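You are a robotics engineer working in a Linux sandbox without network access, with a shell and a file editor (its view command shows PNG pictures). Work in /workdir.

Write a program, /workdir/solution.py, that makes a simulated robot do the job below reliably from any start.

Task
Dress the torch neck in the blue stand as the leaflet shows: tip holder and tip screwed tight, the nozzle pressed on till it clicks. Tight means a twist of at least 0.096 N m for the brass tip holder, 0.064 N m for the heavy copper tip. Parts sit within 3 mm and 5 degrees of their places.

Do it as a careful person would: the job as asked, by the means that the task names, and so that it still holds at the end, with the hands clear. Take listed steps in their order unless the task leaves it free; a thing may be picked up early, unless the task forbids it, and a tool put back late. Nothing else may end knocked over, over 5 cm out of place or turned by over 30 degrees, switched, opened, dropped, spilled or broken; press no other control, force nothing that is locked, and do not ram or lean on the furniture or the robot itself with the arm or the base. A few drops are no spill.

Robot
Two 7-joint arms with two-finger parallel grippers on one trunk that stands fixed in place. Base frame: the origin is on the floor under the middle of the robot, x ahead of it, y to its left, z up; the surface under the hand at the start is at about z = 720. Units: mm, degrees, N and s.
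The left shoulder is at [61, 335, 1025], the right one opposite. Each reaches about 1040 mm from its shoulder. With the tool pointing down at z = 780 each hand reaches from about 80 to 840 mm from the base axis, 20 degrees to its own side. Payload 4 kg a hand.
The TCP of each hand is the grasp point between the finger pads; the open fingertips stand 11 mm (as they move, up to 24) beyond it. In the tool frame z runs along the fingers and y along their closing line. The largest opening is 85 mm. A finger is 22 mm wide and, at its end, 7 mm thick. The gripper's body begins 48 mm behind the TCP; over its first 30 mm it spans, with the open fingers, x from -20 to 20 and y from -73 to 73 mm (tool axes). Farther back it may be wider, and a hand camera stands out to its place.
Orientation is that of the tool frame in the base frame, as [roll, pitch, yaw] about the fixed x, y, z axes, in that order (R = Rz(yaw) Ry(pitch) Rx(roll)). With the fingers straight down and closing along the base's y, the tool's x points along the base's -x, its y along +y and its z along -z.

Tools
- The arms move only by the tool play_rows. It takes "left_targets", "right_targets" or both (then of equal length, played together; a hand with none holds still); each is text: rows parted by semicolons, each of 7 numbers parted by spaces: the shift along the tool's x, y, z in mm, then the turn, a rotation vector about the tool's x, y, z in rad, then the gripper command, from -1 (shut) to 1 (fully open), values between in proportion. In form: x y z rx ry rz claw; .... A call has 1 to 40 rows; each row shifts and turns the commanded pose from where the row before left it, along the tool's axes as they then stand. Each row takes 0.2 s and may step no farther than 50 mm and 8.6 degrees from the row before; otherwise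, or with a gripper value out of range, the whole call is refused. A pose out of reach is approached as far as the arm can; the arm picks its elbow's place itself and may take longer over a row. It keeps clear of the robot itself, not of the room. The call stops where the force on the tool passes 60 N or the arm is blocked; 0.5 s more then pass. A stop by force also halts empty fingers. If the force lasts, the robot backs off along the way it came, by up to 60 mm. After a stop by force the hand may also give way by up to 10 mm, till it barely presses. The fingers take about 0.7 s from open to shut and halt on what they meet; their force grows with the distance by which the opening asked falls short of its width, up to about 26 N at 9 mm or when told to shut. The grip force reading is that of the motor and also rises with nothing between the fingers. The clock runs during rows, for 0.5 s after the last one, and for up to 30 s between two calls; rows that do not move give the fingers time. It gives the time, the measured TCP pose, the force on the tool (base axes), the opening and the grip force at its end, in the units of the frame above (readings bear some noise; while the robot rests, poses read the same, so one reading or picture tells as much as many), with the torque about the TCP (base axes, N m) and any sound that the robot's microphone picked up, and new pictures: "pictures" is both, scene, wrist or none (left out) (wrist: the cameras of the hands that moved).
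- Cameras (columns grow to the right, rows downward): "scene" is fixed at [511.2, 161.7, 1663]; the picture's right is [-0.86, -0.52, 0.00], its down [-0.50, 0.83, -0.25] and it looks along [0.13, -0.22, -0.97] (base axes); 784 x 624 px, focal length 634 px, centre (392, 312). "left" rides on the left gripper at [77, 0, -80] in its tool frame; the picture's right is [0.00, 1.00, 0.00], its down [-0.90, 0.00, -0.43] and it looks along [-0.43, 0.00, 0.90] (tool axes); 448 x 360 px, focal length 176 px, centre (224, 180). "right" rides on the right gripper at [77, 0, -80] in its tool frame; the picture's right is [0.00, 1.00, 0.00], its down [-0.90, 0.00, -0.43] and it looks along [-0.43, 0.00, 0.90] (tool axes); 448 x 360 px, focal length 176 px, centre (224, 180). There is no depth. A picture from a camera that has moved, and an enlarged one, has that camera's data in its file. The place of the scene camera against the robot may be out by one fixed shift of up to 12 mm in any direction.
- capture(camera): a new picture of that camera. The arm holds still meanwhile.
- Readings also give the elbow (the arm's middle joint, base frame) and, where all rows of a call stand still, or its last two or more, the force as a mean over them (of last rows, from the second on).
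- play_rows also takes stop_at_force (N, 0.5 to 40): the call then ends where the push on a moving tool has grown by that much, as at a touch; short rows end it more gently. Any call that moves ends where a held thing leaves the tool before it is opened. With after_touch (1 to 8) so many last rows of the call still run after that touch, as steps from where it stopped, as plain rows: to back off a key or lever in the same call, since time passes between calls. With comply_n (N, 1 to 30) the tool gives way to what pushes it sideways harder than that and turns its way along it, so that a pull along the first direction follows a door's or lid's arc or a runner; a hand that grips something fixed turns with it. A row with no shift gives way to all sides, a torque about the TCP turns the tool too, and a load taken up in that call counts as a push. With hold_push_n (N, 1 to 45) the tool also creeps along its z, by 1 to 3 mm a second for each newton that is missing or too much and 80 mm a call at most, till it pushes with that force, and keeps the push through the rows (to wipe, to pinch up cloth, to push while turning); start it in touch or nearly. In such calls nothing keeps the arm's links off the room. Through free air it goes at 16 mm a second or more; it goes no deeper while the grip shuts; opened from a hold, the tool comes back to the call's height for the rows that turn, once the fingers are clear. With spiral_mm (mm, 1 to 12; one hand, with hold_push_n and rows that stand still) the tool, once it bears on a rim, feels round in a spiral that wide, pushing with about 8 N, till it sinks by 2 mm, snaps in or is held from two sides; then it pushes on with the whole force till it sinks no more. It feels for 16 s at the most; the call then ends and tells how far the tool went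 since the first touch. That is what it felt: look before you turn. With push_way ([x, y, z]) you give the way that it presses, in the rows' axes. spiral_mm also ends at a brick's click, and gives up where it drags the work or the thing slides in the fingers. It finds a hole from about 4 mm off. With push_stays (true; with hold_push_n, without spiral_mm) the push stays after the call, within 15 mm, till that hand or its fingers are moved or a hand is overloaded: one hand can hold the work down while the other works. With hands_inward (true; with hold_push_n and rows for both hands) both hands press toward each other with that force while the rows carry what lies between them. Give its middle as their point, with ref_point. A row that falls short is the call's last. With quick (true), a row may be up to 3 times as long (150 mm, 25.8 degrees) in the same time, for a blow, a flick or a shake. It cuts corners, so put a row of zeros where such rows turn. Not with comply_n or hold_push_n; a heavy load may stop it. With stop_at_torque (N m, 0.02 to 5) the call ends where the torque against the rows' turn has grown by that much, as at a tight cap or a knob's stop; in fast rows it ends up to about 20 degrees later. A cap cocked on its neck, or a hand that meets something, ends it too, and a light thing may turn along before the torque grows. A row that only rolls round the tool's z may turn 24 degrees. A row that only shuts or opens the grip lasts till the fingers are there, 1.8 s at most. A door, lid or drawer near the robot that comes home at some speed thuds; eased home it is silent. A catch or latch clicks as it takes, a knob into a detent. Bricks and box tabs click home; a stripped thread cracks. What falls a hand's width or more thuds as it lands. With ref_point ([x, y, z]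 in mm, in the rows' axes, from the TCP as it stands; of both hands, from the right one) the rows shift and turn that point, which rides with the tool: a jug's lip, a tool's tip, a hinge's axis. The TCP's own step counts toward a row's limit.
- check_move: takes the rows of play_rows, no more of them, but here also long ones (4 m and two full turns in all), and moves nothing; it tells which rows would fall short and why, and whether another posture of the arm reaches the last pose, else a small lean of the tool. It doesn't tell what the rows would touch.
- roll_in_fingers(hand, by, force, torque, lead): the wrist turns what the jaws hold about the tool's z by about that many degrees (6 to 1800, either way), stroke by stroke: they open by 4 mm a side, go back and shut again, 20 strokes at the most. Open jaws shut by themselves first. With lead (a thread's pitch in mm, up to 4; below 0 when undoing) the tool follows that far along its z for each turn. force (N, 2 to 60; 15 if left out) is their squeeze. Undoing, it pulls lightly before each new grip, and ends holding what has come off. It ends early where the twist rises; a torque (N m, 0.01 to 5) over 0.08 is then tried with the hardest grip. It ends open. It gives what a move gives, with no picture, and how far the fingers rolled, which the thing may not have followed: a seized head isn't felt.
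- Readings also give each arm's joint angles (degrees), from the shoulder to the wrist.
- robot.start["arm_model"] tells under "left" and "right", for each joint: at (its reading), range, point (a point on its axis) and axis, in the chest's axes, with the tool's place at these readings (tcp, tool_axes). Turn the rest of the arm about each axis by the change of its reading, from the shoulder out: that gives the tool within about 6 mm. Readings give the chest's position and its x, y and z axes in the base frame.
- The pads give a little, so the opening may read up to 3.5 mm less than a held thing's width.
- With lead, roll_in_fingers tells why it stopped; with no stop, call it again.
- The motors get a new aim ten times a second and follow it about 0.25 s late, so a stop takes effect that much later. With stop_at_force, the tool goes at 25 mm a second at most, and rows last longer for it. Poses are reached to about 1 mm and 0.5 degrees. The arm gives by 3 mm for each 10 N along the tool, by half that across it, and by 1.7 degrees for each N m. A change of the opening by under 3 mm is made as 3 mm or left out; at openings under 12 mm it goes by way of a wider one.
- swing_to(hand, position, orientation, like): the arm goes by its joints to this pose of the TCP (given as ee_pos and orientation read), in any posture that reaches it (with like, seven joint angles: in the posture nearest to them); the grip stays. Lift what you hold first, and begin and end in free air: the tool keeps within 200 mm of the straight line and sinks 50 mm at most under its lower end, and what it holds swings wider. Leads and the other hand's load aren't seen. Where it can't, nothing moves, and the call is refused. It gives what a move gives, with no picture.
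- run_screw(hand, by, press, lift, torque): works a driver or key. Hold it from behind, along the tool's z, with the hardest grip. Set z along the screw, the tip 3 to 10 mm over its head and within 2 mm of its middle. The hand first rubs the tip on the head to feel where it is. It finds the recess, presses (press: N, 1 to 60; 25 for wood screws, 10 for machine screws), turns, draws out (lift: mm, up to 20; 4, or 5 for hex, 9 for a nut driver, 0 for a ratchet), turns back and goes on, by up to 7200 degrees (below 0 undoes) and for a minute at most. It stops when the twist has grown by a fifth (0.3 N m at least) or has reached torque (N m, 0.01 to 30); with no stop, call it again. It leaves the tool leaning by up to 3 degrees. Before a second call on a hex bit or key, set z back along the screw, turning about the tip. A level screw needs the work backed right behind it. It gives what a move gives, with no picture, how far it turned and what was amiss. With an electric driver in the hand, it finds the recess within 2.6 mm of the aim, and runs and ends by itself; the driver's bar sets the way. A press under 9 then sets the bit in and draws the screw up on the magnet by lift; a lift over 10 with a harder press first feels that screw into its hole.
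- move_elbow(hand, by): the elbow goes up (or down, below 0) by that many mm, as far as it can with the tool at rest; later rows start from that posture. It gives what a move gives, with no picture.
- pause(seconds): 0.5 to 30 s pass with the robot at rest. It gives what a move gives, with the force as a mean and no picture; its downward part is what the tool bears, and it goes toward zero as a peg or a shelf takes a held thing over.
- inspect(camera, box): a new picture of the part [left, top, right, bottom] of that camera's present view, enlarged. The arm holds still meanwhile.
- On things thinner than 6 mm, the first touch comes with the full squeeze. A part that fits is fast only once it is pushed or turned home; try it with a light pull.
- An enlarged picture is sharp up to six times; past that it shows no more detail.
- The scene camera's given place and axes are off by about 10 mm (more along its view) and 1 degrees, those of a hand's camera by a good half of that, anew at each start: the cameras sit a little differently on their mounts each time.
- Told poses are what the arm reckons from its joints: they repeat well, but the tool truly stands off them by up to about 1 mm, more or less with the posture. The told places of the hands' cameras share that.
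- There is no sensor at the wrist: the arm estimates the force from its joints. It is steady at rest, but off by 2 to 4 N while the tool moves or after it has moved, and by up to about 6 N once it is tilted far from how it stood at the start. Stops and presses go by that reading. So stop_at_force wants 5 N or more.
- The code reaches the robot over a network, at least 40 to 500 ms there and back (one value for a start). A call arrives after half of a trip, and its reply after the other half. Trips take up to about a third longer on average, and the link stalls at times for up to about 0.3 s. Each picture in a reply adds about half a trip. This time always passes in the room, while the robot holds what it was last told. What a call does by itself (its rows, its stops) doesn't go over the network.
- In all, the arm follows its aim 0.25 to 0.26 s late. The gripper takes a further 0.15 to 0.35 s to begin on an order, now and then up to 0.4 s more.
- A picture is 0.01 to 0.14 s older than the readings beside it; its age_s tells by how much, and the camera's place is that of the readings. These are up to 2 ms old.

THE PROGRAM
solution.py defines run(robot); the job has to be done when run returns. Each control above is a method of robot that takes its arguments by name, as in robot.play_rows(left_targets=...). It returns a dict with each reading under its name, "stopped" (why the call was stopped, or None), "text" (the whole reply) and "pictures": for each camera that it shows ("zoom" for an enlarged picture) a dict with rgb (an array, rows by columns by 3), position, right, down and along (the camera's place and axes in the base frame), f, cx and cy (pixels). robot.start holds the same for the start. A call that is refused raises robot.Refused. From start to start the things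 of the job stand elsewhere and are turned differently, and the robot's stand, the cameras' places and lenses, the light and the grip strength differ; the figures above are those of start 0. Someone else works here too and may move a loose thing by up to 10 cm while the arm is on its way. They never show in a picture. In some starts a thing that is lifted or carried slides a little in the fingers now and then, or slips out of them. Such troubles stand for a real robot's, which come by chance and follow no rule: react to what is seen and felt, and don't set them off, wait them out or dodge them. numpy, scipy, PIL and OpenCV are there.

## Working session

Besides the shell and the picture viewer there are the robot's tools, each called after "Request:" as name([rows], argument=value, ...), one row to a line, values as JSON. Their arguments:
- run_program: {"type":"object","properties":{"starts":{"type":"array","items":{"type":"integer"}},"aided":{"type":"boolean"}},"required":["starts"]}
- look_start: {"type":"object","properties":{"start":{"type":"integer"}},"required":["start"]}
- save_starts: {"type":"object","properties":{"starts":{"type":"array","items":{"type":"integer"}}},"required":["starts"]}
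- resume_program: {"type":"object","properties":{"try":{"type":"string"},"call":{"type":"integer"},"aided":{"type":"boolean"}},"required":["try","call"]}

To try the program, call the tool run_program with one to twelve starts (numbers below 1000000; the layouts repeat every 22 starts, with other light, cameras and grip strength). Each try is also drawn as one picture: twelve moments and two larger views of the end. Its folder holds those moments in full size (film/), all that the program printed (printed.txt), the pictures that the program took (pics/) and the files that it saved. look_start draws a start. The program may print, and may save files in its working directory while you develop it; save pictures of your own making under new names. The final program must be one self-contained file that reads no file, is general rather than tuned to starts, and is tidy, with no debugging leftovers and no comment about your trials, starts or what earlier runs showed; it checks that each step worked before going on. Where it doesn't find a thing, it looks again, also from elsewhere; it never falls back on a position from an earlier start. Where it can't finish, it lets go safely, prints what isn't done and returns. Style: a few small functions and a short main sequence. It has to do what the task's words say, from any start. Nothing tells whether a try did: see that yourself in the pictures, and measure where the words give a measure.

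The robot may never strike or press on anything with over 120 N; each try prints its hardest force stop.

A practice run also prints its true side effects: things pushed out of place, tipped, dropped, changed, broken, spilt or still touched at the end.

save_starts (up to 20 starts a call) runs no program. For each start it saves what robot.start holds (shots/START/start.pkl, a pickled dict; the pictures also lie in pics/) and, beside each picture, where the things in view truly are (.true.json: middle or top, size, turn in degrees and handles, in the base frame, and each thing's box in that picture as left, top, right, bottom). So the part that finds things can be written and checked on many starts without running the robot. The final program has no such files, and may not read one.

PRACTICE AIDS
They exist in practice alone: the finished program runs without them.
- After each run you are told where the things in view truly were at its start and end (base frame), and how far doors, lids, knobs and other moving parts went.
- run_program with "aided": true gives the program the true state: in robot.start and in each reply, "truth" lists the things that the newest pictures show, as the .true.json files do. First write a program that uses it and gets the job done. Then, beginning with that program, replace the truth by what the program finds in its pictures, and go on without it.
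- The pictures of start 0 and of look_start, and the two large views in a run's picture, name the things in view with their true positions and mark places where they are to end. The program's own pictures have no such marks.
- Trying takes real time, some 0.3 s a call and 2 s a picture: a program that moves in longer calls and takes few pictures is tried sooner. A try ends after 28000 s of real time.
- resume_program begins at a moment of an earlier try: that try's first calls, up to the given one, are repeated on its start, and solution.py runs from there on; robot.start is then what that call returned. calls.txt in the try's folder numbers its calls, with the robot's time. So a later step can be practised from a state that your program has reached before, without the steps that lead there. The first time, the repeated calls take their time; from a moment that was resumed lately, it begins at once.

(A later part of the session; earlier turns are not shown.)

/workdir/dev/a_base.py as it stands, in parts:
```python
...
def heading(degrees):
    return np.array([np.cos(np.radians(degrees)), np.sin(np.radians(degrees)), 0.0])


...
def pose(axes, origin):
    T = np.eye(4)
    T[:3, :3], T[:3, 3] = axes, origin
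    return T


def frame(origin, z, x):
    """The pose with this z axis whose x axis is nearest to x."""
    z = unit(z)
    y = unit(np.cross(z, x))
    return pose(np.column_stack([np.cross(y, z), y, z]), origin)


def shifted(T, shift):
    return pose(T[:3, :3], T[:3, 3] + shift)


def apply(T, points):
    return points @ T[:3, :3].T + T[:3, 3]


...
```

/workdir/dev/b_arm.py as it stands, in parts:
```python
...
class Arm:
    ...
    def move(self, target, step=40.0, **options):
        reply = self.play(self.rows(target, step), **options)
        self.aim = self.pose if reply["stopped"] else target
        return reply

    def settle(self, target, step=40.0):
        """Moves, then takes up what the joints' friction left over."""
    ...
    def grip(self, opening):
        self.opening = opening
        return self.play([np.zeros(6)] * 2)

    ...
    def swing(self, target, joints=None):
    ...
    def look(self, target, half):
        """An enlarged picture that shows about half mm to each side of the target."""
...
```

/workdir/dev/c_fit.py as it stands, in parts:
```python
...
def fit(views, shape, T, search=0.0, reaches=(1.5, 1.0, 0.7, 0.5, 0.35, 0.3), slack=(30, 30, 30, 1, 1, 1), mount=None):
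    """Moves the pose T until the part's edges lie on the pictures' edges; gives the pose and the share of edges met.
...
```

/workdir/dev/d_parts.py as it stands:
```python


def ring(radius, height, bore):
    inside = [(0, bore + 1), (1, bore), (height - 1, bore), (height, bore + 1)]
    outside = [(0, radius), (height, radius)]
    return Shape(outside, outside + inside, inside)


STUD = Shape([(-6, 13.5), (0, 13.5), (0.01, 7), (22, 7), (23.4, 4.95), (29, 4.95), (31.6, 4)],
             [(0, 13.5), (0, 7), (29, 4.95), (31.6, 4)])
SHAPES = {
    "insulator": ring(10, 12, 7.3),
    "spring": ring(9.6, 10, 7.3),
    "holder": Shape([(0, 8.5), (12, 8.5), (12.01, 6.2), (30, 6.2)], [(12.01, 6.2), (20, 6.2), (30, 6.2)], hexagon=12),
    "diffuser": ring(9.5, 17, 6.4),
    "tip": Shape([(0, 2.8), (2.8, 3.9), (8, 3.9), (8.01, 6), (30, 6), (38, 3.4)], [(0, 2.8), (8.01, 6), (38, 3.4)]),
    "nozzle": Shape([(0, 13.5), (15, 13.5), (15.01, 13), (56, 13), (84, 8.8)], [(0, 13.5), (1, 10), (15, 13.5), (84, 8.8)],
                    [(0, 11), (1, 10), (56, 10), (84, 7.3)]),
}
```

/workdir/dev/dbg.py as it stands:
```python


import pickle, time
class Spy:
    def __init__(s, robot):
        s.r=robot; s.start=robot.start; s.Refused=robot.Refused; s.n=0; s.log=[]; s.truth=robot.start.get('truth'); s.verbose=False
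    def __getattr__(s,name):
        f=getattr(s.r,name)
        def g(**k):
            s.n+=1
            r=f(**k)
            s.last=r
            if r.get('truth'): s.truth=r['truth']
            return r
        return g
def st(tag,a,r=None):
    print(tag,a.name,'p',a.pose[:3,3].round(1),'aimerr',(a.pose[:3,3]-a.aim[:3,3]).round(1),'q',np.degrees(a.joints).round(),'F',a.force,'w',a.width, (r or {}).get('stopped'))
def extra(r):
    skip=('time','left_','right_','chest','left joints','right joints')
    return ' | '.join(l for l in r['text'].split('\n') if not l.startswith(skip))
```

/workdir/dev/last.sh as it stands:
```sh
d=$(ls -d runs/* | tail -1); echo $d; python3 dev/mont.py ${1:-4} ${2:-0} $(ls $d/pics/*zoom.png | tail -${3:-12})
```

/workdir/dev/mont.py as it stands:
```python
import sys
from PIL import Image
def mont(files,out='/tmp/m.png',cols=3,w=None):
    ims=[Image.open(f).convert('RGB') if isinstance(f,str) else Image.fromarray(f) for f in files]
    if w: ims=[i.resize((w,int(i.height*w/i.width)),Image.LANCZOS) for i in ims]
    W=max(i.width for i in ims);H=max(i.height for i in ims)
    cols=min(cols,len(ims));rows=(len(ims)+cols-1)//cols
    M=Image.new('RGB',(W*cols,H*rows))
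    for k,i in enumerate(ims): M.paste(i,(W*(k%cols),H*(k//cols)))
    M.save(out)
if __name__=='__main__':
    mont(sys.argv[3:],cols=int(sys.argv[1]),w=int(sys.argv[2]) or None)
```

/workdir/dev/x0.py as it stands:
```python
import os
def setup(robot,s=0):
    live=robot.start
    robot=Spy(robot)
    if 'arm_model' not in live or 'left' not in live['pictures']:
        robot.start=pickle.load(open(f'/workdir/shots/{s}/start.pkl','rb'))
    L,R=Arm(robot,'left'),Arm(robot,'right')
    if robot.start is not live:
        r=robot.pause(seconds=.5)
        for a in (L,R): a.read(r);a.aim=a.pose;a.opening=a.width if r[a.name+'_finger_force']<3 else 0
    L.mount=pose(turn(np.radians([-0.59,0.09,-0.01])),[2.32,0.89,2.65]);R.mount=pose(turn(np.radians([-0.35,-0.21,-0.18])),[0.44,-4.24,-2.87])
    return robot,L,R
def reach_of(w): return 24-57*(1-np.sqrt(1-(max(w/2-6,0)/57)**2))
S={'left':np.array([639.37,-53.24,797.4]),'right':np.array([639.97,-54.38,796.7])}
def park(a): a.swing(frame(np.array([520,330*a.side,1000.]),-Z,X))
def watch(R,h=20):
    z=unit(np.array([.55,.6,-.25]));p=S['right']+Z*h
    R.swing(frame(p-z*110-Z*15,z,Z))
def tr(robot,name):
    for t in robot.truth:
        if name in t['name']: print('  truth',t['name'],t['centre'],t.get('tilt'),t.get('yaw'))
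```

```bash
cd /workdir; cat > dev/t4.py <<'E'
def run(robot):
    robot,L,R=setup(robot)
    def tip(n='tip',h=60):
        if n: L.look(S['left']+Z*h,32)
        return [(t['centre'],t['tilt'],t['yaw']) for t in robot.truth if t['name'].endswith(n or 'tip')]
    R.grip(30);R.move(shifted(R.aim,Z*90))
    G=frame(np.array([590,-386,720+7+24.]),-Z,Y)
    R.swing(shifted(G,Z*170));R.move(shifted(G,Z*40));R.settle(G);R.grip(0);st('grip',R);R.move(shifted(G,Z*200))
    P=frame(S['right']+Z*(35+7+24),-Z,Y)
    R.settle(shifted(P,Z*24));r=R.move(shifted(P,-Z*2),1.5,stop_at_force=6);print('diff',R.pose[2,3]-P[2,3],R.force,r['stopped'])
    R.grip(30);R.move(shifted(P,Z*70));print(tip('diffuser',40))
    o=np.array([501.3,-336.4,726]);d=heading(-24.2)
    G=frame(o+d*20+Z*19,-Z,d)
    R.swing(shifted(G,Z*190));R.grip(24);R.move(shifted(G,Z*20));R.settle(G);R.grip(0);st('grip',R);R.move(shifted(G,Z*200))
    held=np.linalg.inv(G)@frame(o,d,Z)
    v=R.look(apply(R.pose@held,Z*19),25)
    T,q=fit([v],SHAPES['tip'],R.pose@held,search=2,slack=(2,2,2,.1,.1,.1));held=np.linalg.inv(R.pose)@T;print(held.round(2)[:3,2:].T,q)
    Q=frame(S['right']+Z*53,Z,-heading(40));P=Q@np.linalg.inv(held)
    R.swing(shifted(P,Z*80));R.settle(shifted(P,Z*3));st('over',R)
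    R.look(S['right']+Z*50,40);print(tip())
    for k in range(10):
        r=R.move(shifted(R.aim,-Z*1),1);print(round(R.pose[2,3]-P[2,3],1),R.force,extra(r),end=';')
        if k==0: f0=R.force
        if R.force[2]-f0[2]>4:break
    r=R.grip(24);R.move(shifted(R.aim,-R.aim[:3,2]*60));print(tip())
    print(robot.n)
E
cat dev/a_base.py dev/b_arm.py dev/c_fit.py dev/d_parts.py dev/dbg.py dev/x0.py dev/t4.py > solution.py
```

```text
(no output)
```

Request:
resume_program(try="runs/010_start0", call=86, aided=true)

```text
start 0: the program ran to its end; ended at 323 s after 44 calls; force stops 0; side effects: none; picture: runs/014_start0/film.png
truly, at the start (base frame, mm): blue torch neck stand middle [615.0, -71.0, 774.0], turned 36.0 degrees; red neck insulator middle [572.0, 68.0, 726.0], turned -129.0 degrees; steel nozzle spring middle [660.0, 49.0, 725.0], turned -152.0 degrees; white gas diffuser middle [590.0, -386.0, 728.0], turned 157.0 degrees; brass tip holder middle [650.0, 135.0, 740.0], turned -5.0 degrees; heavy copper tip middle [519.0, -343.0, 726.0], turned -24.0 degrees; conical nozzle middle [667.0, -236.0, 745.0], turned -145.0 degrees; small spares board middle [665.0, -284.0, 734.0], turned -83.0 degrees; small parts board middle [680.0, 155.0, 729.0], turned -86.0 degrees
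truly, at the end (base frame, mm): blue torch neck stand middle [615.0, -71.0, 774.0], turned 36.0 degrees; red neck insulator middle [639.0, -54.0, 804.0], turned -130.0 degrees; steel nozzle spring middle [639.0, -53.0, 815.0], turned -154.0 degrees; white gas diffuser middle [608.0, -259.0, 740.0], turned 168.0 degrees; brass tip holder middle [639.0, -53.0, 835.0], turned 156.0 degrees; heavy copper tip middle [639.0, -53.0, 866.0], turned -131.0 degrees; conical nozzle middle [665.0, -238.0, 745.0], turned -134.0 degrees; small parts board middle [680.0, 155.0, 729.0], turned -86.0 degrees; small spares board middle [665.0, -284.0, 734.0], turned -83.0 degrees; torch neck leaflet middle [953.0, -165.0, 853.0], turned -107.0 degrees; folded blue t-shirt middle [677.0, 417.0, 749.0], turned -89.0 degrees; folded blue t-shirt middle [682.0, 422.0, 729.0], turned -91.0 degrees
grip right p [ 589.9 -385.8  751.3] aimerr [-0.1  0.2  0.3] q [-8. 50. -4. 88.  4. 42. 93.] F [ 2.4 -1.8  0.6] w 19.1 None
diff 11.899999999999977 [ 1.6 -1.6  2. ] stopped in row 13 (right hand): the force on the tool changed by as much as was asked; the commanded pose now lies on the row's line, as far along as the tool got
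[([608.0, -259.0, 740.0], 0, 168.0)]
grip right p [ 519.3 -344.1  744.9] aimerr [-0.2  0.5 -0.1] q [ -4.  45.  -3. 104.   4.  32. -26.] F [ 1.4 -1.   1.6] w 12.0 None
[[ 1.000e+00 -1.000e-02  1.000e-02]
 [-1.906e+01  2.400e-01  1.985e+01]] 0.647333105748471
over right p [623.5 -66.9 871.7] aimerr [-0.6 -0.1 -0.1] q [-18.  80. -37. 121.  40. -77.  38.] F [-0.6 -1.5  0. ] w 11.5 None
[([637.0, -54.0, 872.0], 1, -131.0)]
2.0 [-0.3 -0.6 -0.8] ;1.9 [-0.3 -0.7 -0.7] ;0.8 [-1.  -0.8 -0.5] ;0.4 [-0.7 -0.8  1.5] ;0.3 [-0.8 -1.   3.9] ;[([639.0, -53.0, 866.0], 0, -131.0)]
44
```

```bash
cd /workdir; sh dev/last.sh 5 400 5; d=$(ls -d runs/* | tail -1); tail -1 $d/calls.txt
```

```text
runs/014_start0
130 323.3 s inspect
```

View /tmp/m.png

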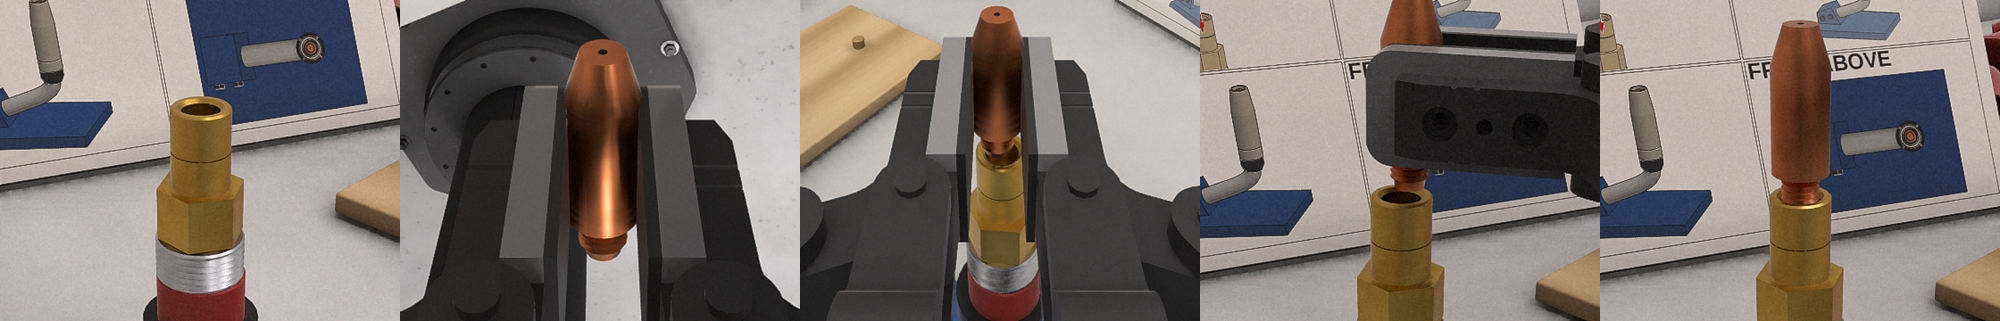

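```bash
cd /workdir; ls; ls dev runs shots; cat dev/a_base.py dev/b_arm.py
```

```text
dev
pics
runs
shots
solution.py
start0
dev:
a_base.py
b_arm.py
c_fit.py
d_parts.py
dbg.py
last.sh
mont.py
ov.py
t1.py
t2.py
t3.py
t4.py
x0.py

runs:
002_start0
003_start0
004_start0
005_start0
006_start0
006_start11
006_start8
008_start0
009_start0
010_start0
011_start0
012_start0
013_start0
014_start0

shots:
0
1
10
11
2
22
27
3
30
33
4
49
5
52
6
7
8
9
import cv2
import numpy as np
from scipy import ndimage
from scipy.optimize import least_squares
from scipy.spatial.transform import Rotation

X, Y, Z = np.eye(3)
TABLE = 720.0
ARM, HAND = 735.0, 309.5                # shoulder to wrist, stretched; wrist to TCP
CAMERA = np.array([[0, -0.9025, -0.4307, 77], [1, 0, 0, 0], [0, -0.4307, 0.9025, -80], [0, 0, 0, 1]])
EYE = CAMERA[:3, 3]


class Trouble(Exception):
    """A step did not work out."""


# ---------------------------------------------------------------- geometry

def unit(v):
    return v / np.linalg.norm(v, axis=-1, keepdims=True)


def turn(vector):
    return Rotation.from_rotvec(vector).as_matrix()


def rotvec(matrix):
    return Rotation.from_matrix(matrix).as_rotvec()


def euler(T):
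    """Roll, pitch and yaw in degrees; also where the x axis stands upright."""
    yaw = np.arctan2(T[1, 0], T[0, 0])
    R = turn(-yaw * Z) @ T[:3, :3]
    return np.degrees([np.arctan2(-R[1, 2], R[1, 1]), np.arctan2(-R[2, 0], R[0, 0]), yaw]).tolist()


def heading(degrees):
    return np.array([np.cos(np.radians(degrees)), np.sin(np.radians(degrees)), 0.0])


def angle(a, b):
    return np.degrees(np.arccos(np.clip(unit(a) @ unit(b), -1, 1)))


def pose(axes, origin):
    T = np.eye(4)
    T[:3, :3], T[:3, 3] = axes, origin
    return T


def frame(origin, z, x):
    """The pose with this z axis whose x axis is nearest to x."""
    z = unit(z)
    y = unit(np.cross(z, x))
    return pose(np.column_stack([np.cross(y, z), y, z]), origin)


def shifted(T, shift):
    return pose(T[:3, :3], T[:3, 3] + shift)


def apply(T, points):
    return points @ T[:3, :3].T + T[:3, 3]


def across(axis):
    """Two unit vectors square to the axis."""
    a = unit(np.cross(axis, X if abs(axis[0]) < 0.7 else Y))
    return a, np.cross(axis, a)


# ---------------------------------------------------------------- arms

class Arm:
    """One arm: its readings, its kinematics and its moves."""

    def __init__(self, robot, name):
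        self.robot, self.name = robot, name
        self.side = 1 if name == "left" else -1
        model = robot.start["arm_model"][name]
        chest = np.array(robot.start["chest position"])
        self.zero = np.radians(model["at"])
        self.limits = np.radians(model["range"])
        self.pivots = np.array(model["point"]) + chest
        self.axes = unit(np.array(model["axis"]))
        tool = np.array(model["tool_axes"])
        self.tool = frame(np.array(model["tcp"]) + chest, tool[2], tool[0])
        self.read(robot.start)
        self.aim, self.opening = self.pose, 85.0
        self.mount = np.eye(4)

    def read(self, reply):
        get = lambda key: np.array(reply[f"{self.name}_{key}"], float)
        axes = Rotation.from_euler("xyz", get("orientation"), degrees=True).as_matrix()
        self.pose = pose(axes, get("ee_pos"))
        self.joints = np.radians(get("joint angles"))
        self.force, self.width = get("force"), float(get("width"))
        return reply

    def forward(self, joints):
        """The tool pose and its Jacobian."""
        turns = turn(self.axes * (joints - self.zero)[:, None])
        T, pivots, axes = np.eye(4), [], []
        for R, pivot, axis in zip(turns, self.pivots, self.axes):
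            pivots.append(apply(T, pivot))
            axes.append(T[:3, :3] @ axis)
            T = T @ pose(R, pivot - R @ pivot)
        T = T @ self.tool
        return T, np.vstack([np.cross(axes, T[:3, 3] - pivots).T / 300, np.transpose(axes)])

    def descend(self, target, joints, stretch, easing=0):
        """Joint angles for a pose, found from the given ones and clear of the joints' ends, or None."""
        rest, weight = joints.copy(), np.array([1, 1, 2, 0, .2, .2, 0])
        low, high = (self.limits + np.radians([10, -10])).T
        low[3] = np.radians(stretch)
        for step in range(easing + 25):
            T, J = self.forward(joints)
            miss = np.r_[(target[:3, 3] - T[:3, 3]) / 300, rotvec(target[:3, :3] @ T[:3, :3].T)]
            if step > easing and np.linalg.norm(miss) < 0.002:
                return joints
            inverse = J.T @ np.linalg.inv(J @ J.T + 0.0005 * np.eye(6))
            change = inverse @ miss + (np.eye(7) - inverse @ J) @ (weight * (rest - joints)) * 0.3 * (step < easing)
            joints = joints + change / max(1, np.abs(change).max() / 0.4)
            roll = (joints[6] + np.pi) % (2 * np.pi) - np.pi
            joints = np.clip(joints, low, high)
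            if step < easing:
                joints[6] = roll
        return None

    def spare_reach(self, target):
        return ARM - np.linalg.norm(apply(target, -HAND * Z) - self.pivots[1])

    def solve(self, target, stretch=18):
        """An elbow-up posture for a pose, or None."""
        if self.spare_reach(target) < 0:
            return None
        for swivel, wrist in ((0, 70), (-35, 70), (35, 70), (0, -50)):
            joints = np.radians([-15, 50, swivel, 70, 20, wrist, 0])
            T = self.forward(joints)[0]
            joints[6] = np.arctan2(target[:3, 0] @ T[:3, 1], target[:3, 0] @ T[:3, 0]) * self.side
            joints = self.descend(target, joints, stretch, easing=15)
            if joints is not None:
                return joints
        return None

    def rows(self, target, step=40.0):
        """Rows that lead from the commanded pose straight to the target."""
        shift = self.aim[:3, :3].T @ (target[:3, 3] - self.aim[:3, 3])
        spin = rotvec(self.aim[:3, :3].T @ target[:3, :3])
        count = int(max(np.linalg.norm(shift) / step, np.degrees(np.linalg.norm(spin)) / 8)) + 1
        return [np.r_[turn(spin * k / count).T @ shift, spin] / count for k in range(count)]

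    def play(self, rows, **options):
        claw = np.clip(self.opening / 42.5 - 1, -1, 1)
        for first in range(0, len(rows), 40):
            text = "; ".join(" ".join(f"{v:.5f}" for v in [*row, claw]) for row in rows[first:first + 40])
            reply = self.read(self.robot.play_rows(**{f"{self.name}_targets": text}, pictures="none", **options))
            if reply["stopped"]:
                break
        return reply

    def move(self, target, step=40.0, **options):
        reply = self.play(self.rows(target, step), **options)
        self.aim = self.pose if reply["stopped"] else target
        return reply

    def settle(self, target, step=40.0):
        """Moves, then takes up what the joints' friction left over."""
        reply = self.move(target, step)
        for _ in range(3):
            miss = target[:3, 3] - self.pose[:3, 3]
            if np.linalg.norm(miss) > 0.4:
                reply = self.move(shifted(self.aim, miss))
        return reply

    def grip(self, opening):
        self.opening = opening
        return self.play([np.zeros(6)] * 2)

    def hop(self, joints, target=None):
        """One short swing to a posture."""
        target = self.forward(joints)[0] if target is None else target
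        self.read(self.robot.swing_to(hand=self.name, position=target[:3, 3].tolist(),
                                      orientation=euler(target), like=np.degrees(joints).tolist()))
        self.aim = target

    def swing(self, target, joints=None):
        joints = self.solve(target) if joints is None else joints
        if joints is None:
            raise Trouble(f"the {self.name} arm can't reach {target[:3, 3].round()}")
        first = self.joints
        floor = min(self.pose[2, 3], target[2, 3]) - 15
        for lift in (0, 0.15, 0.3, 0.45, 0.6):
            way = lambda t: first + (joints - first) * t - np.eye(7)[1] * lift * np.sin(np.pi * t)
            if min(self.forward(way(t))[0][2, 3] for t in np.linspace(0, 1, 20)) > floor:
                break
        count = int(np.abs(joints - first)[:6].max() / 0.8 + lift / 0.14) + 1
        for k in range(1, count):
            self.hop(way(k / count))
        self.hop(joints, target)

    def look(self, target, half):
        """An enlarged picture that shows about half mm to each side of the target."""
        camera = self.pose @ CAMERA @ self.mount
        local = apply(np.linalg.inv(camera), target)
        lens = self.robot.start["pictures"][self.name]
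        size = np.array(lens["rgb"].shape[1::-1])
        reach = size * np.clip(half * lens["f"] / local[2] / size[1], 1 / 12, 1 / 2)
        middle = np.clip(local[:2] / local[2] * lens["f"] + [lens["cx"], lens["cy"]], reach, size - reach)
        reply = self.robot.inspect(camera=self.name, box=[*map(float, middle - reach), *map(float, middle + reach)])
        return View(reply["pictures"]["zoom"], self)
```

```bash
cd /workdir; cat dev/c_fit.py dev/d_parts.py dev/dbg.py dev/x0.py dev/t4.py
```

```text
# ---------------------------------------------------------------- shapes and their edges

class Shape:
    """A turned part: its outline and bore as (height, radius), the circles that show as edges, a hexagon at its foot."""

    def __init__(self, outline, rims, bore=((0, 0),), hexagon=0.0):
        self.outline, self.bore = np.array(outline, float), np.array(bore, float)
        self.rims, self.hexagon = rims, hexagon
        self.low, self.high = self.outline[[0, -1], 0]
        self.radius = self.outline[:, 1].max()

    def contains(self, points, margin=0.0):
        x, y, z = np.moveaxis(points, -1, 0)
        radius = np.hypot(x, y)
        if self.hexagon:
            flats = radius * np.cos((np.arctan2(y, x) + np.pi / 6) % (np.pi / 3) - np.pi / 6)
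            radius = np.where(z < self.hexagon, flats, radius)
        return ((z > self.low - margin) & (z < self.high + margin) & (radius < np.interp(z, *self.outline.T) + margin)
                & (radius >= np.interp(z, *self.bore.T) - margin))

    def edges(self, eye, spacing):
        """Points on the edges that an eye (in the part's frame) can see, and their directions."""
        points, tangents = [], []

        def line(a, b):
            count = max(int(np.linalg.norm(b - a) / spacing), 1)
            points.append(a + (b - a) * ((np.arange(count) + 0.5) / count)[:, None])
            tangents.append(np.tile(unit(b - a), (count, 1)))

        for z, r in self.rims:
            t = np.linspace(0, 2 * np.pi, int(2 * np.pi * r / spacing), endpoint=False)
            points.append(np.column_stack([r * np.cos(t), r * np.sin(t), np.full_like(t, z)]))
            tangents.append(np.column_stack([-np.sin(t), np.cos(t), 0 * t]))
        for (z0, r0), (z1, r1) in zip(self.outline, self.outline[1:]):
            if z1 - z0 < 1.5 or (self.hexagon and z1 <= self.hexagon):
                continue
            ratio = (r0 + (r1 - r0) / (z1 - z0) * (eye[2] - z0)) / max(np.hypot(*eye[:2]), 1e-6)
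            for sign in (-1, 1) if abs(ratio) < 1 else ():
                out = heading(np.degrees(np.arctan2(eye[1], eye[0]) + sign * np.arccos(ratio)))
                line(out * r0 + Z * z0, out * r1 + Z * z1)
        for k in range(6 if self.hexagon else 0):
            a, b = (heading(60 * k + d) * self.outline[0, 1] / np.cos(np.pi / 6) for d in (30, 90))
            line(a, b), line(a + Z * self.hexagon, b + Z * self.hexagon), line(a, a + Z * self.hexagon)
        points, tangents = np.vstack(points), np.vstack(tangents)
        rays = unit(eye - points)
        seen = ~self.contains(points[:, None] + rays[:, None] * np.geomspace(0.5, 60, 28)[:, None], -0.12).any(1)
        seen &= np.abs((rays * tangents).sum(1)) < 0.95
        return points[seen], tangents[seen]


class View:
    """A picture with its camera; the camera's pose follows the arm's present idea of its mount."""

    def __init__(self, picture, arm):
        self.arm, self.rgb = arm, np.ascontiguousarray(picture["rgb"], np.uint8)
        self.told = frame(np.array(picture["position"], float), np.array(picture["along"]), np.array(picture["right"]))
        self.f, self.centre = picture["f"], np.array([picture["cx"], picture["cy"]]) - 0.5
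        self.size = np.array(self.rgb.shape[1::-1])
        image = cv2.GaussianBlur(np.log(self.rgb.astype(np.float32) + 25), (0, 0), 0.9)
        self.slopes = np.dstack([cv2.Sobel(image, -1, 1, 0) / 8, cv2.Sobel(image, -1, 0, 1) / 8])
        self.grain = float(np.median(np.linalg.norm(self.slopes, axis=2))) + 0.002

    @property
    def camera(self):
        return self.told @ self.arm.mount

    def project(self, points):
        local = apply(np.linalg.inv(self.camera), points)
        return local[..., :2] / local[..., 2:] * self.f + self.centre

    def rays(self, pixels):
        local = np.concatenate([(pixels - self.centre) / self.f, np.ones(pixels.shape[:-1] + (1,))], -1)
        return unit(local @ self.camera[:3, :3].T)

    def scale(self, point):
        """Pixels to the millimetre at a point."""
        return self.f / ((point - self.camera[:3, 3]) @ self.camera[:3, 2])

    def strength(self, pixels, normals):
        """How clearly an edge with these normals shows at these pixels (points by samples), from 0 to 1."""
        slopes = sample(self.slopes[..., :3], pixels), sample(self.slopes[..., 3:], pixels)
        nx, ny = normals[:, None, :1], normals[:, None, 1:]
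        over = ((slopes[0] * nx + slopes[1] * ny) ** 2).sum(-1)
        along = ((slopes[1] * nx - slopes[0] * ny) ** 2).sum(-1)
        clean = np.sqrt(np.maximum(over - 3 * along, 0))
        return clean / (clean + 5 * self.grain)

    def outline(self, shape, T, spacing=0.8):
        """The part's edges in this picture: points, their directions, pixels and normals."""
        points, tangents = shape.edges(apply(np.linalg.inv(T), self.camera[:3, 3]), spacing)
        points, tangents = apply(T, points), tangents @ T[:3, :3].T
        pixels = self.project(points)
        normals = unit(self.project(points + 0.1 * tangents) - pixels)[:, ::-1] * [1, -1]
        return points, tangents, pixels, normals


def sample(image, pixels):
    pixels = np.ascontiguousarray(pixels, np.float32)
    return cv2.remap(np.ascontiguousarray(image), pixels, None, cv2.INTER_LINEAR, borderMode=cv2.BORDER_CONSTANT)


def best_shift(view, shape, T, reach):
    """The shift in pixels, by up to reach mm, that lays the part's edges best on the picture's."""
    _, _, pixels, normals = view.outline(shape, T, 2.0)
    scale = view.scale(T[:3, 3])
    steps = np.arange(-reach * scale, reach * scale + 1, max(1.5, reach * scale / 35))
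    shifts = np.stack(np.meshgrid(steps, steps), -1).reshape(-1, 2)
    return shifts[view.strength(pixels[:, None] + shifts, normals).mean(0).argmax()]


def edge_planes(view, shape, T, reach, shift=0.0):
    """For each edge point the plane, through the camera, in which the picture shows that edge; and a weight."""
    points, tangents, pixels, normals = view.outline(shape, T)
    pixels = pixels + shift
    steps = np.linspace(-1, 1, 25) * max(reach * view.scale(T[:3, 3]), 2.0)
    strength = view.strength(pixels[:, None] + normals[:, None] * steps[:, None], normals)
    peaks = (strength[:, 1:-1] >= strength[:, :-2]) & (strength[:, 1:-1] > strength[:, 2:])
    best = (strength[:, 1:-1] * peaks * (1 - 0.7 * np.linspace(-1, 1, 25)[1:-1] ** 2)).argmax(1) + 1
    rows = np.arange(len(best))
    before, top, after = (strength[rows, best + k] for k in (-1, 0, 1))
    offset = steps[best] + np.clip((after - before) / (4 * top - 2 * before - 2 * after + 1e-9), -1, 1) * (steps[1] - steps[0])
    planes = unit(np.cross(view.rays(pixels + normals * offset[:, None]), tangents))
    inside = ((pixels > 1) & (pixels < view.size - 2)).all(1)
    return points[inside], planes[inside], (top * peaks[rows, best - 1])[inside]


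def fit(views, shape, T, search=0.0, reaches=(1.5, 1.0, 0.7, 0.5, 0.35, 0.3), slack=(30, 30, 30, 1, 1, 1), mount=None):
    """Moves the pose T until the part's edges lie on the pictures' edges; gives the pose and the share of edges met.

    slack is how far the pose is likely to be off (mm and rad, base axes). With mount, an arm's camera mount is found too.
    """
    first = T
    shifts = [best_shift(view, shape, T, search) if search else 0.0 for view in views]
    for reach in reaches:
        matches = [edge_planes(view, shape, T, reach, shift) for view, shift in zip(views, shifts)]
        shifts, start = [0.0] * len(views), T
        for spread in (5.0 if search else reach, reach, reach / 2):
            rows, misses, weights = [], [], []
            for view, (points, planes, weight) in zip(views, matches):
                points, camera = apply(T @ np.linalg.inv(start), points), view.camera
                arms = points - camera[:3, 3]
                own = -np.hstack([planes @ camera[:3, :3], np.cross(arms, planes) @ camera[:3, :3]])
                rows.append(np.hstack([planes, np.cross(points - T[:3, 3], planes), own * (view.arm is mount)]))
                misses.append((planes * arms).sum(1))
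                weights.append(weight)
            J, miss, weight = np.vstack(rows), np.concatenate(misses), np.concatenate(weights)
            trust = weight / (1 + (miss / spread) ** 2) ** 2
            prior = 0.25 / np.r_[slack, 5, 5, 5, 0.012, 0.012, 0.012] ** 2
            off = np.r_[T[:3, 3] - first[:3, 3], rotvec(T[:3, :3] @ first[:3, :3].T), np.zeros(6)]
            if mount:
                off[6:] = np.r_[mount.mount[:3, 3], rotvec(mount.mount[:3, :3])]
            change = -np.linalg.solve(J.T @ (J * trust[:, None]) + np.diag(prior), J.T @ (trust * miss) + prior * off)
            T = pose(turn(change[3:6]) @ T[:3, :3], T[:3, 3] + change[:3])
            if mount:
                mount.mount = mount.mount @ pose(turn(change[9:]), change[6:9])
                matches = [(p, n @ (view.camera[:3, :3] @ turn(-change[9:]) @ view.camera[:3, :3].T), w)
                           if view.arm is mount else (p, n, w) for view, (p, n, w) in zip(views, matches)]
        search = 0.0
    return T, float(np.sum(np.minimum(weight / 0.45, 1) * (np.abs(miss) < 0.3)) / max(len(miss), 1))


def ring(radius, height, bore):
    inside = [(0, bore + 1), (1, bore), (height - 1, bore), (height, bore + 1)]
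    outside = [(0, radius), (height, radius)]
    return Shape(outside, outside + inside, inside)


STUD = Shape([(-6, 13.5), (0, 13.5), (0.01, 7), (22, 7), (23.4, 4.95), (29, 4.95), (31.6, 4)],
             [(0, 13.5), (0, 7), (29, 4.95), (31.6, 4)])
SHAPES = {
    "insulator": ring(10, 12, 7.3),
    "spring": ring(9.6, 10, 7.3),
    "holder": Shape([(0, 8.5), (12, 8.5), (12.01, 6.2), (30, 6.2)], [(12.01, 6.2), (20, 6.2), (30, 6.2)], hexagon=12),
    "diffuser": ring(9.5, 17, 6.4),
    "tip": Shape([(0, 2.8), (2.8, 3.9), (8, 3.9), (8.01, 6), (30, 6), (38, 3.4)], [(0, 2.8), (8.01, 6), (38, 3.4)]),
    "nozzle": Shape([(0, 13.5), (15, 13.5), (15.01, 13), (56, 13), (84, 8.8)], [(0, 13.5), (1, 10), (15, 13.5), (84, 8.8)],
                    [(0, 11), (1, 10), (56, 10), (84, 7.3)]),
}


import pickle, time
class Spy:
    def __init__(s, robot):
        s.r=robot; s.start=robot.start; s.Refused=robot.Refused; s.n=0; s.log=[]; s.truth=robot.start.get('truth'); s.verbose=False
    def __getattr__(s,name):
        f=getattr(s.r,name)
        def g(**k):
            s.n+=1
            r=f(**k)
            s.last=r
            if r.get('truth'): s.truth=r['truth']
            return r
        return g
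def st(tag,a,r=None):
    print(tag,a.name,'p',a.pose[:3,3].round(1),'aimerr',(a.pose[:3,3]-a.aim[:3,3]).round(1),'q',np.degrees(a.joints).round(),'F',a.force,'w',a.width, (r or {}).get('stopped'))
def extra(r):
    skip=('time','left_','right_','chest','left joints','right joints')
    return ' | '.join(l for l in r['text'].split('\n') if not l.startswith(skip))
import os
def setup(robot,s=0):
    live=robot.start
    robot=Spy(robot)
    if 'arm_model' not in live or 'left' not in live['pictures']:
        robot.start=pickle.load(open(f'/workdir/shots/{s}/start.pkl','rb'))
    L,R=Arm(robot,'left'),Arm(robot,'right')
    if robot.start is not live:
        r=robot.pause(seconds=.5)
        for a in (L,R): a.read(r);a.aim=a.pose;a.opening=a.width if r[a.name+'_finger_force']<3 else 0
    L.mount=pose(turn(np.radians([-0.59,0.09,-0.01])),[2.32,0.89,2.65]);R.mount=pose(turn(np.radians([-0.35,-0.21,-0.18])),[0.44,-4.24,-2.87])
    return robot,L,R
def reach_of(w): return 24-57*(1-np.sqrt(1-(max(w/2-6,0)/57)**2))
S={'left':np.array([639.37,-53.24,797.4]),'right':np.array([639.97,-54.38,796.7])}
def park(a): a.swing(frame(np.array([520,330*a.side,1000.]),-Z,X))
def watch(R,h=20):
    z=unit(np.array([.55,.6,-.25]));p=S['right']+Z*h
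    R.swing(frame(p-z*110-Z*15,z,Z))
def tr(robot,name):
    for t in robot.truth:
        if name in t['name']: print('  truth',t['name'],t['centre'],t.get('tilt'),t.get('yaw'))
def run(robot):
    robot,L,R=setup(robot)
    def tip(n='tip',h=60):
        if n: L.look(S['left']+Z*h,32)
        return [(t['centre'],t['tilt'],t['yaw']) for t in robot.truth if t['name'].endswith(n or 'tip')]
    R.grip(30);R.move(shifted(R.aim,Z*90))
    G=frame(np.array([590,-386,720+7+24.]),-Z,Y)
    R.swing(shifted(G,Z*170));R.move(shifted(G,Z*40));R.settle(G);R.grip(0);st('grip',R);R.move(shifted(G,Z*200))
    P=frame(S['right']+Z*(35+7+24),-Z,Y)
    R.settle(shifted(P,Z*24));r=R.move(shifted(P,-Z*2),1.5,stop_at_force=6);print('diff',R.pose[2,3]-P[2,3],R.force,r['stopped'])
    R.grip(30);R.move(shifted(P,Z*70));print(tip('diffuser',40))
    o=np.array([501.3,-336.4,726]);d=heading(-24.2)
    G=frame(o+d*20+Z*19,-Z,d)
    R.swing(shifted(G,Z*190));R.grip(24);R.move(shifted(G,Z*20));R.settle(G);R.grip(0);st('grip',R);R.move(shifted(G,Z*200))
    held=np.linalg.inv(G)@frame(o,d,Z)
    v=R.look(apply(R.pose@held,Z*19),25)
    T,q=fit([v],SHAPES['tip'],R.pose@held,search=2,slack=(2,2,2,.1,.1,.1));held=np.linalg.inv(R.pose)@T;print(held.round(2)[:3,2:].T,q)
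    Q=frame(S['right']+Z*53,Z,-heading(40));P=Q@np.linalg.inv(held)
    R.swing(shifted(P,Z*80));R.settle(shifted(P,Z*3));st('over',R)
    R.look(S['right']+Z*50,40);print(tip())
    for k in range(10):
        r=R.move(shifted(R.aim,-Z*1),1);print(round(R.pose[2,3]-P[2,3],1),R.force,extra(r),end=';')
        if k==0: f0=R.force
        if R.force[2]-f0[2]>4:break
    r=R.grip(24);R.move(shifted(R.aim,-R.aim[:3,2]*60));print(tip())
    print(robot.n)
```

```bash
cd /workdir; ls runs/014_start0 runs/014_start0/pics runs/014_start0/film; tail -50 runs/014_start0/calls.txt | cut -c1-150; cat dev/mont.py dev/last.sh dev/ov.py
```

```text
runs/014_start0:
calls.txt
film
film.png
pics
printed.txt
solution.py

runs/014_start0/film:
00_253s.png
01_253s.png
02_266s.png
03_266s.png
04_281s.png
05_281s.png
06_298s.png
07_298s.png
08_315s.png
09_315s.png
10_323s.png
11_323s.png

runs/014_start0/pics:
113_zoom.json
113_zoom.png
131_zoom.json
131_zoom.png
140_zoom.json
140_zoom.png
152_zoom.json
152_zoom.png
153_zoom.json
153_zoom.png
161_zoom.json
161_zoom.png
81 154.7 s roll_in_fingers
82 154.8 s inspect
83 215.8 s roll_in_fingers
84 216.0 s inspect
85 253.1 s roll_in_fingers
86 253.3 s inspect
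87 254.6 s pause
88 256.0 s play_rows
89 258.1 s play_rows
90 264.2 s swing_to
91 266.5 s play_rows
92 267.5 s play_rows
93 269.2 s play_rows
94 271.9 s play_rows
95 273.4 s play_rows
96 275.6 s play_rows
97 277.2 s play_rows
98 278.1 s play_rows
99 281.3 s play_rows
100 282.7 s play_rows
101 283.8 s play_rows
102 284.0 s inspect
103 287.2 s swing_to
104 290.3 s swing_to
105 291.7 s play_rows
106 293.4 s play_rows
107 294.3 s play_rows
108 295.8 s play_rows
109 298.5 s play_rows
110 298.6 s inspect
111 301.5 s swing_to
112 303.6 s swing_to
113 305.8 s swing_to
114 307.7 s swing_to
115 309.7 s swing_to
116 311.7 s swing_to
117 312.8 s play_rows
118 313.6 s play_rows
119 314.5 s play_rows
120 315.4 s play_rows
121 315.6 s inspect
122 315.8 s inspect
123 316.8 s play_rows
124 317.7 s play_rows
125 318.6 s play_rows
126 319.5 s play_rows
127 320.3 s play_rows
128 321.9 s play_rows
129 323.1 s play_rows
130 323.3 s inspect
import sys
from PIL import Image
def mont(files,out='/tmp/m.png',cols=3,w=None):
    ims=[Image.open(f).convert('RGB') if isinstance(f,str) else Image.fromarray(f) for f in files]
    if w: ims=[i.resize((w,int(i.height*w/i.width)),Image.LANCZOS) for i in ims]
    W=max(i.width for i in ims);H=max(i.height for i in ims)
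    cols=min(cols,len(ims));rows=(len(ims)+cols-1)//cols
    M=Image.new('RGB',(W*cols,H*rows))
    for k,i in enumerate(ims): M.paste(i,(W*(k%cols),H*(k//cols)))
    M.save(out)
if __name__=='__main__':
    mont(sys.argv[3:],cols=int(sys.argv[1]),w=int(sys.argv[2]) or None)
d=$(ls -d runs/* | tail -1); echo $d; python3 dev/mont.py ${1:-4} ${2:-0} $(ls $d/pics/*zoom.png | tail -${3:-12})
import json,glob,sys,pickle,time
sys.path.insert(0,'/workdir/dev')
from mont import mont
from PIL import Image
import numpy as np, cv2
class FA:
    def __init__(s): s.mount=np.eye(4)
def load(f):
    p=json.load(open(f.replace('.png','.json')));p['rgb']=np.array(Image.open(f).convert('RGB'));return p
def draw(view,items,k=2):
    im=cv2.resize(view.rgb,None,fx=k,fy=k,interpolation=cv2.INTER_CUBIC)
    for shape,T in items:
        for p in view.outline(shape,T,0.8)[2]:
            cv2.circle(im,tuple(np.round(((p+.5)*k-.5)*16).astype(int)),16,(0,255,0),-1,cv2.LINE_AA,4)
    return im
```

View /workdir/start0/pics/000_scene.png

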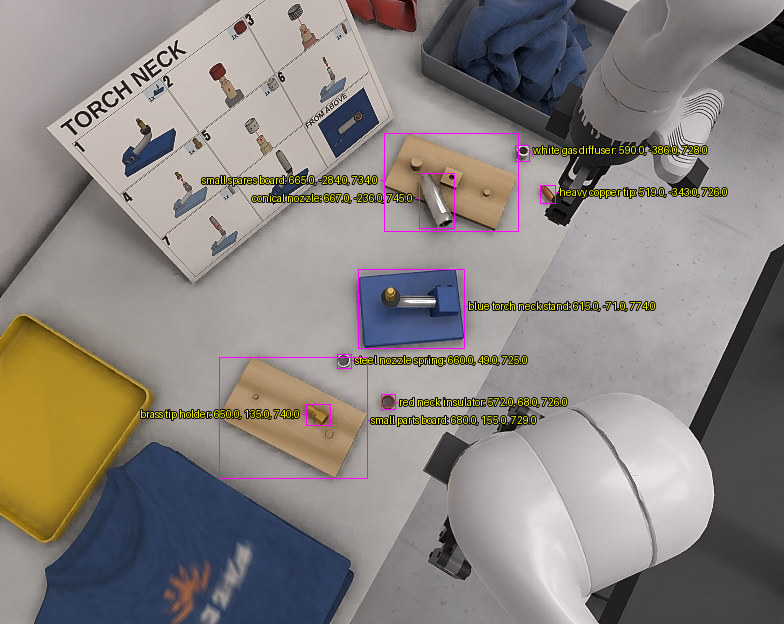

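```bash
cd /workdir; cat runs/014_start0/printed.txt | cut -c1-600; python3 dev/mont.py 3 0 runs/014_start0/pics/*zoom.png; cat /tmp/tr.py
```

```text
grip right p [ 589.9 -385.8  751.3] aimerr [-0.1  0.2  0.3] q [-8. 50. -4. 88.  4. 42. 93.] F [ 2.4 -1.8  0.6] w 19.1 None
diff 11.899999999999977 [ 1.6 -1.6  2. ] stopped in row 13 (right hand): the force on the tool changed by as much as was asked; the commanded pose now lies on the row's line, as far along as the tool got
[([608.0, -259.0, 740.0], 0, 168.0)]
grip right p [ 519.3 -344.1  744.9] aimerr [-0.2  0.5 -0.1] q [ -4.  45.  -3. 104.   4.  32. -26.] F [ 1.4 -1.   1.6] w 12.0 None
[[ 1.000e+00 -1.000e-02  1.000e-02]
 [-1.906e+01  2.400e-01  1.985e+01]] 0.647333105748471
over right p [623.5 -66.9 871.7] aimerr [-0.6 -0.1 -0.1] q [-18.  80. -37. 121.  40. -77.  38.] F [-0.6 -1.5  0. ] w 11.5 None
[([637.0, -54.0, 872.0], 1, -131.0)]
2.0 [-0.3 -0.6 -0.8] ;1.9 [-0.3 -0.7 -0.7] ;0.8 [-1.  -0.8 -0.5] ;0.4 [-0.7 -0.8  1.5] ;0.3 [-0.8 -1.   3.9] ;[([639.0, -53.0, 866.0], 0, -131.0)]
44
import json,sys,glob,pickle
for s in sys.argv[1:]:
    th={}
    for c in ['scene','left','right']:
        for t in json.load(open(f'shots/{s}/pics/000_{c}.true.json'))['things']:
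            if 'size' in t: th.setdefault(t['name'],t)
            else: print('   ?',t) if s=='1' else 0
    st=pickle.load(open(f'shots/{s}/start.pkl','rb'))
    print('==',s, st['left_ee_pos'],st['right_ee_pos'],st['chest position'],st['pictures']['scene']['position'],st['pictures']['scene']['f'],st['pictures']['left']['f'])
    print('  '+' | '.join(f"{t['name'].split()[-1][:4]} {[int(v) for v in t['centre']]} y{int(t['yaw'])} t{t['tilt']}" for t in th.values()))
```

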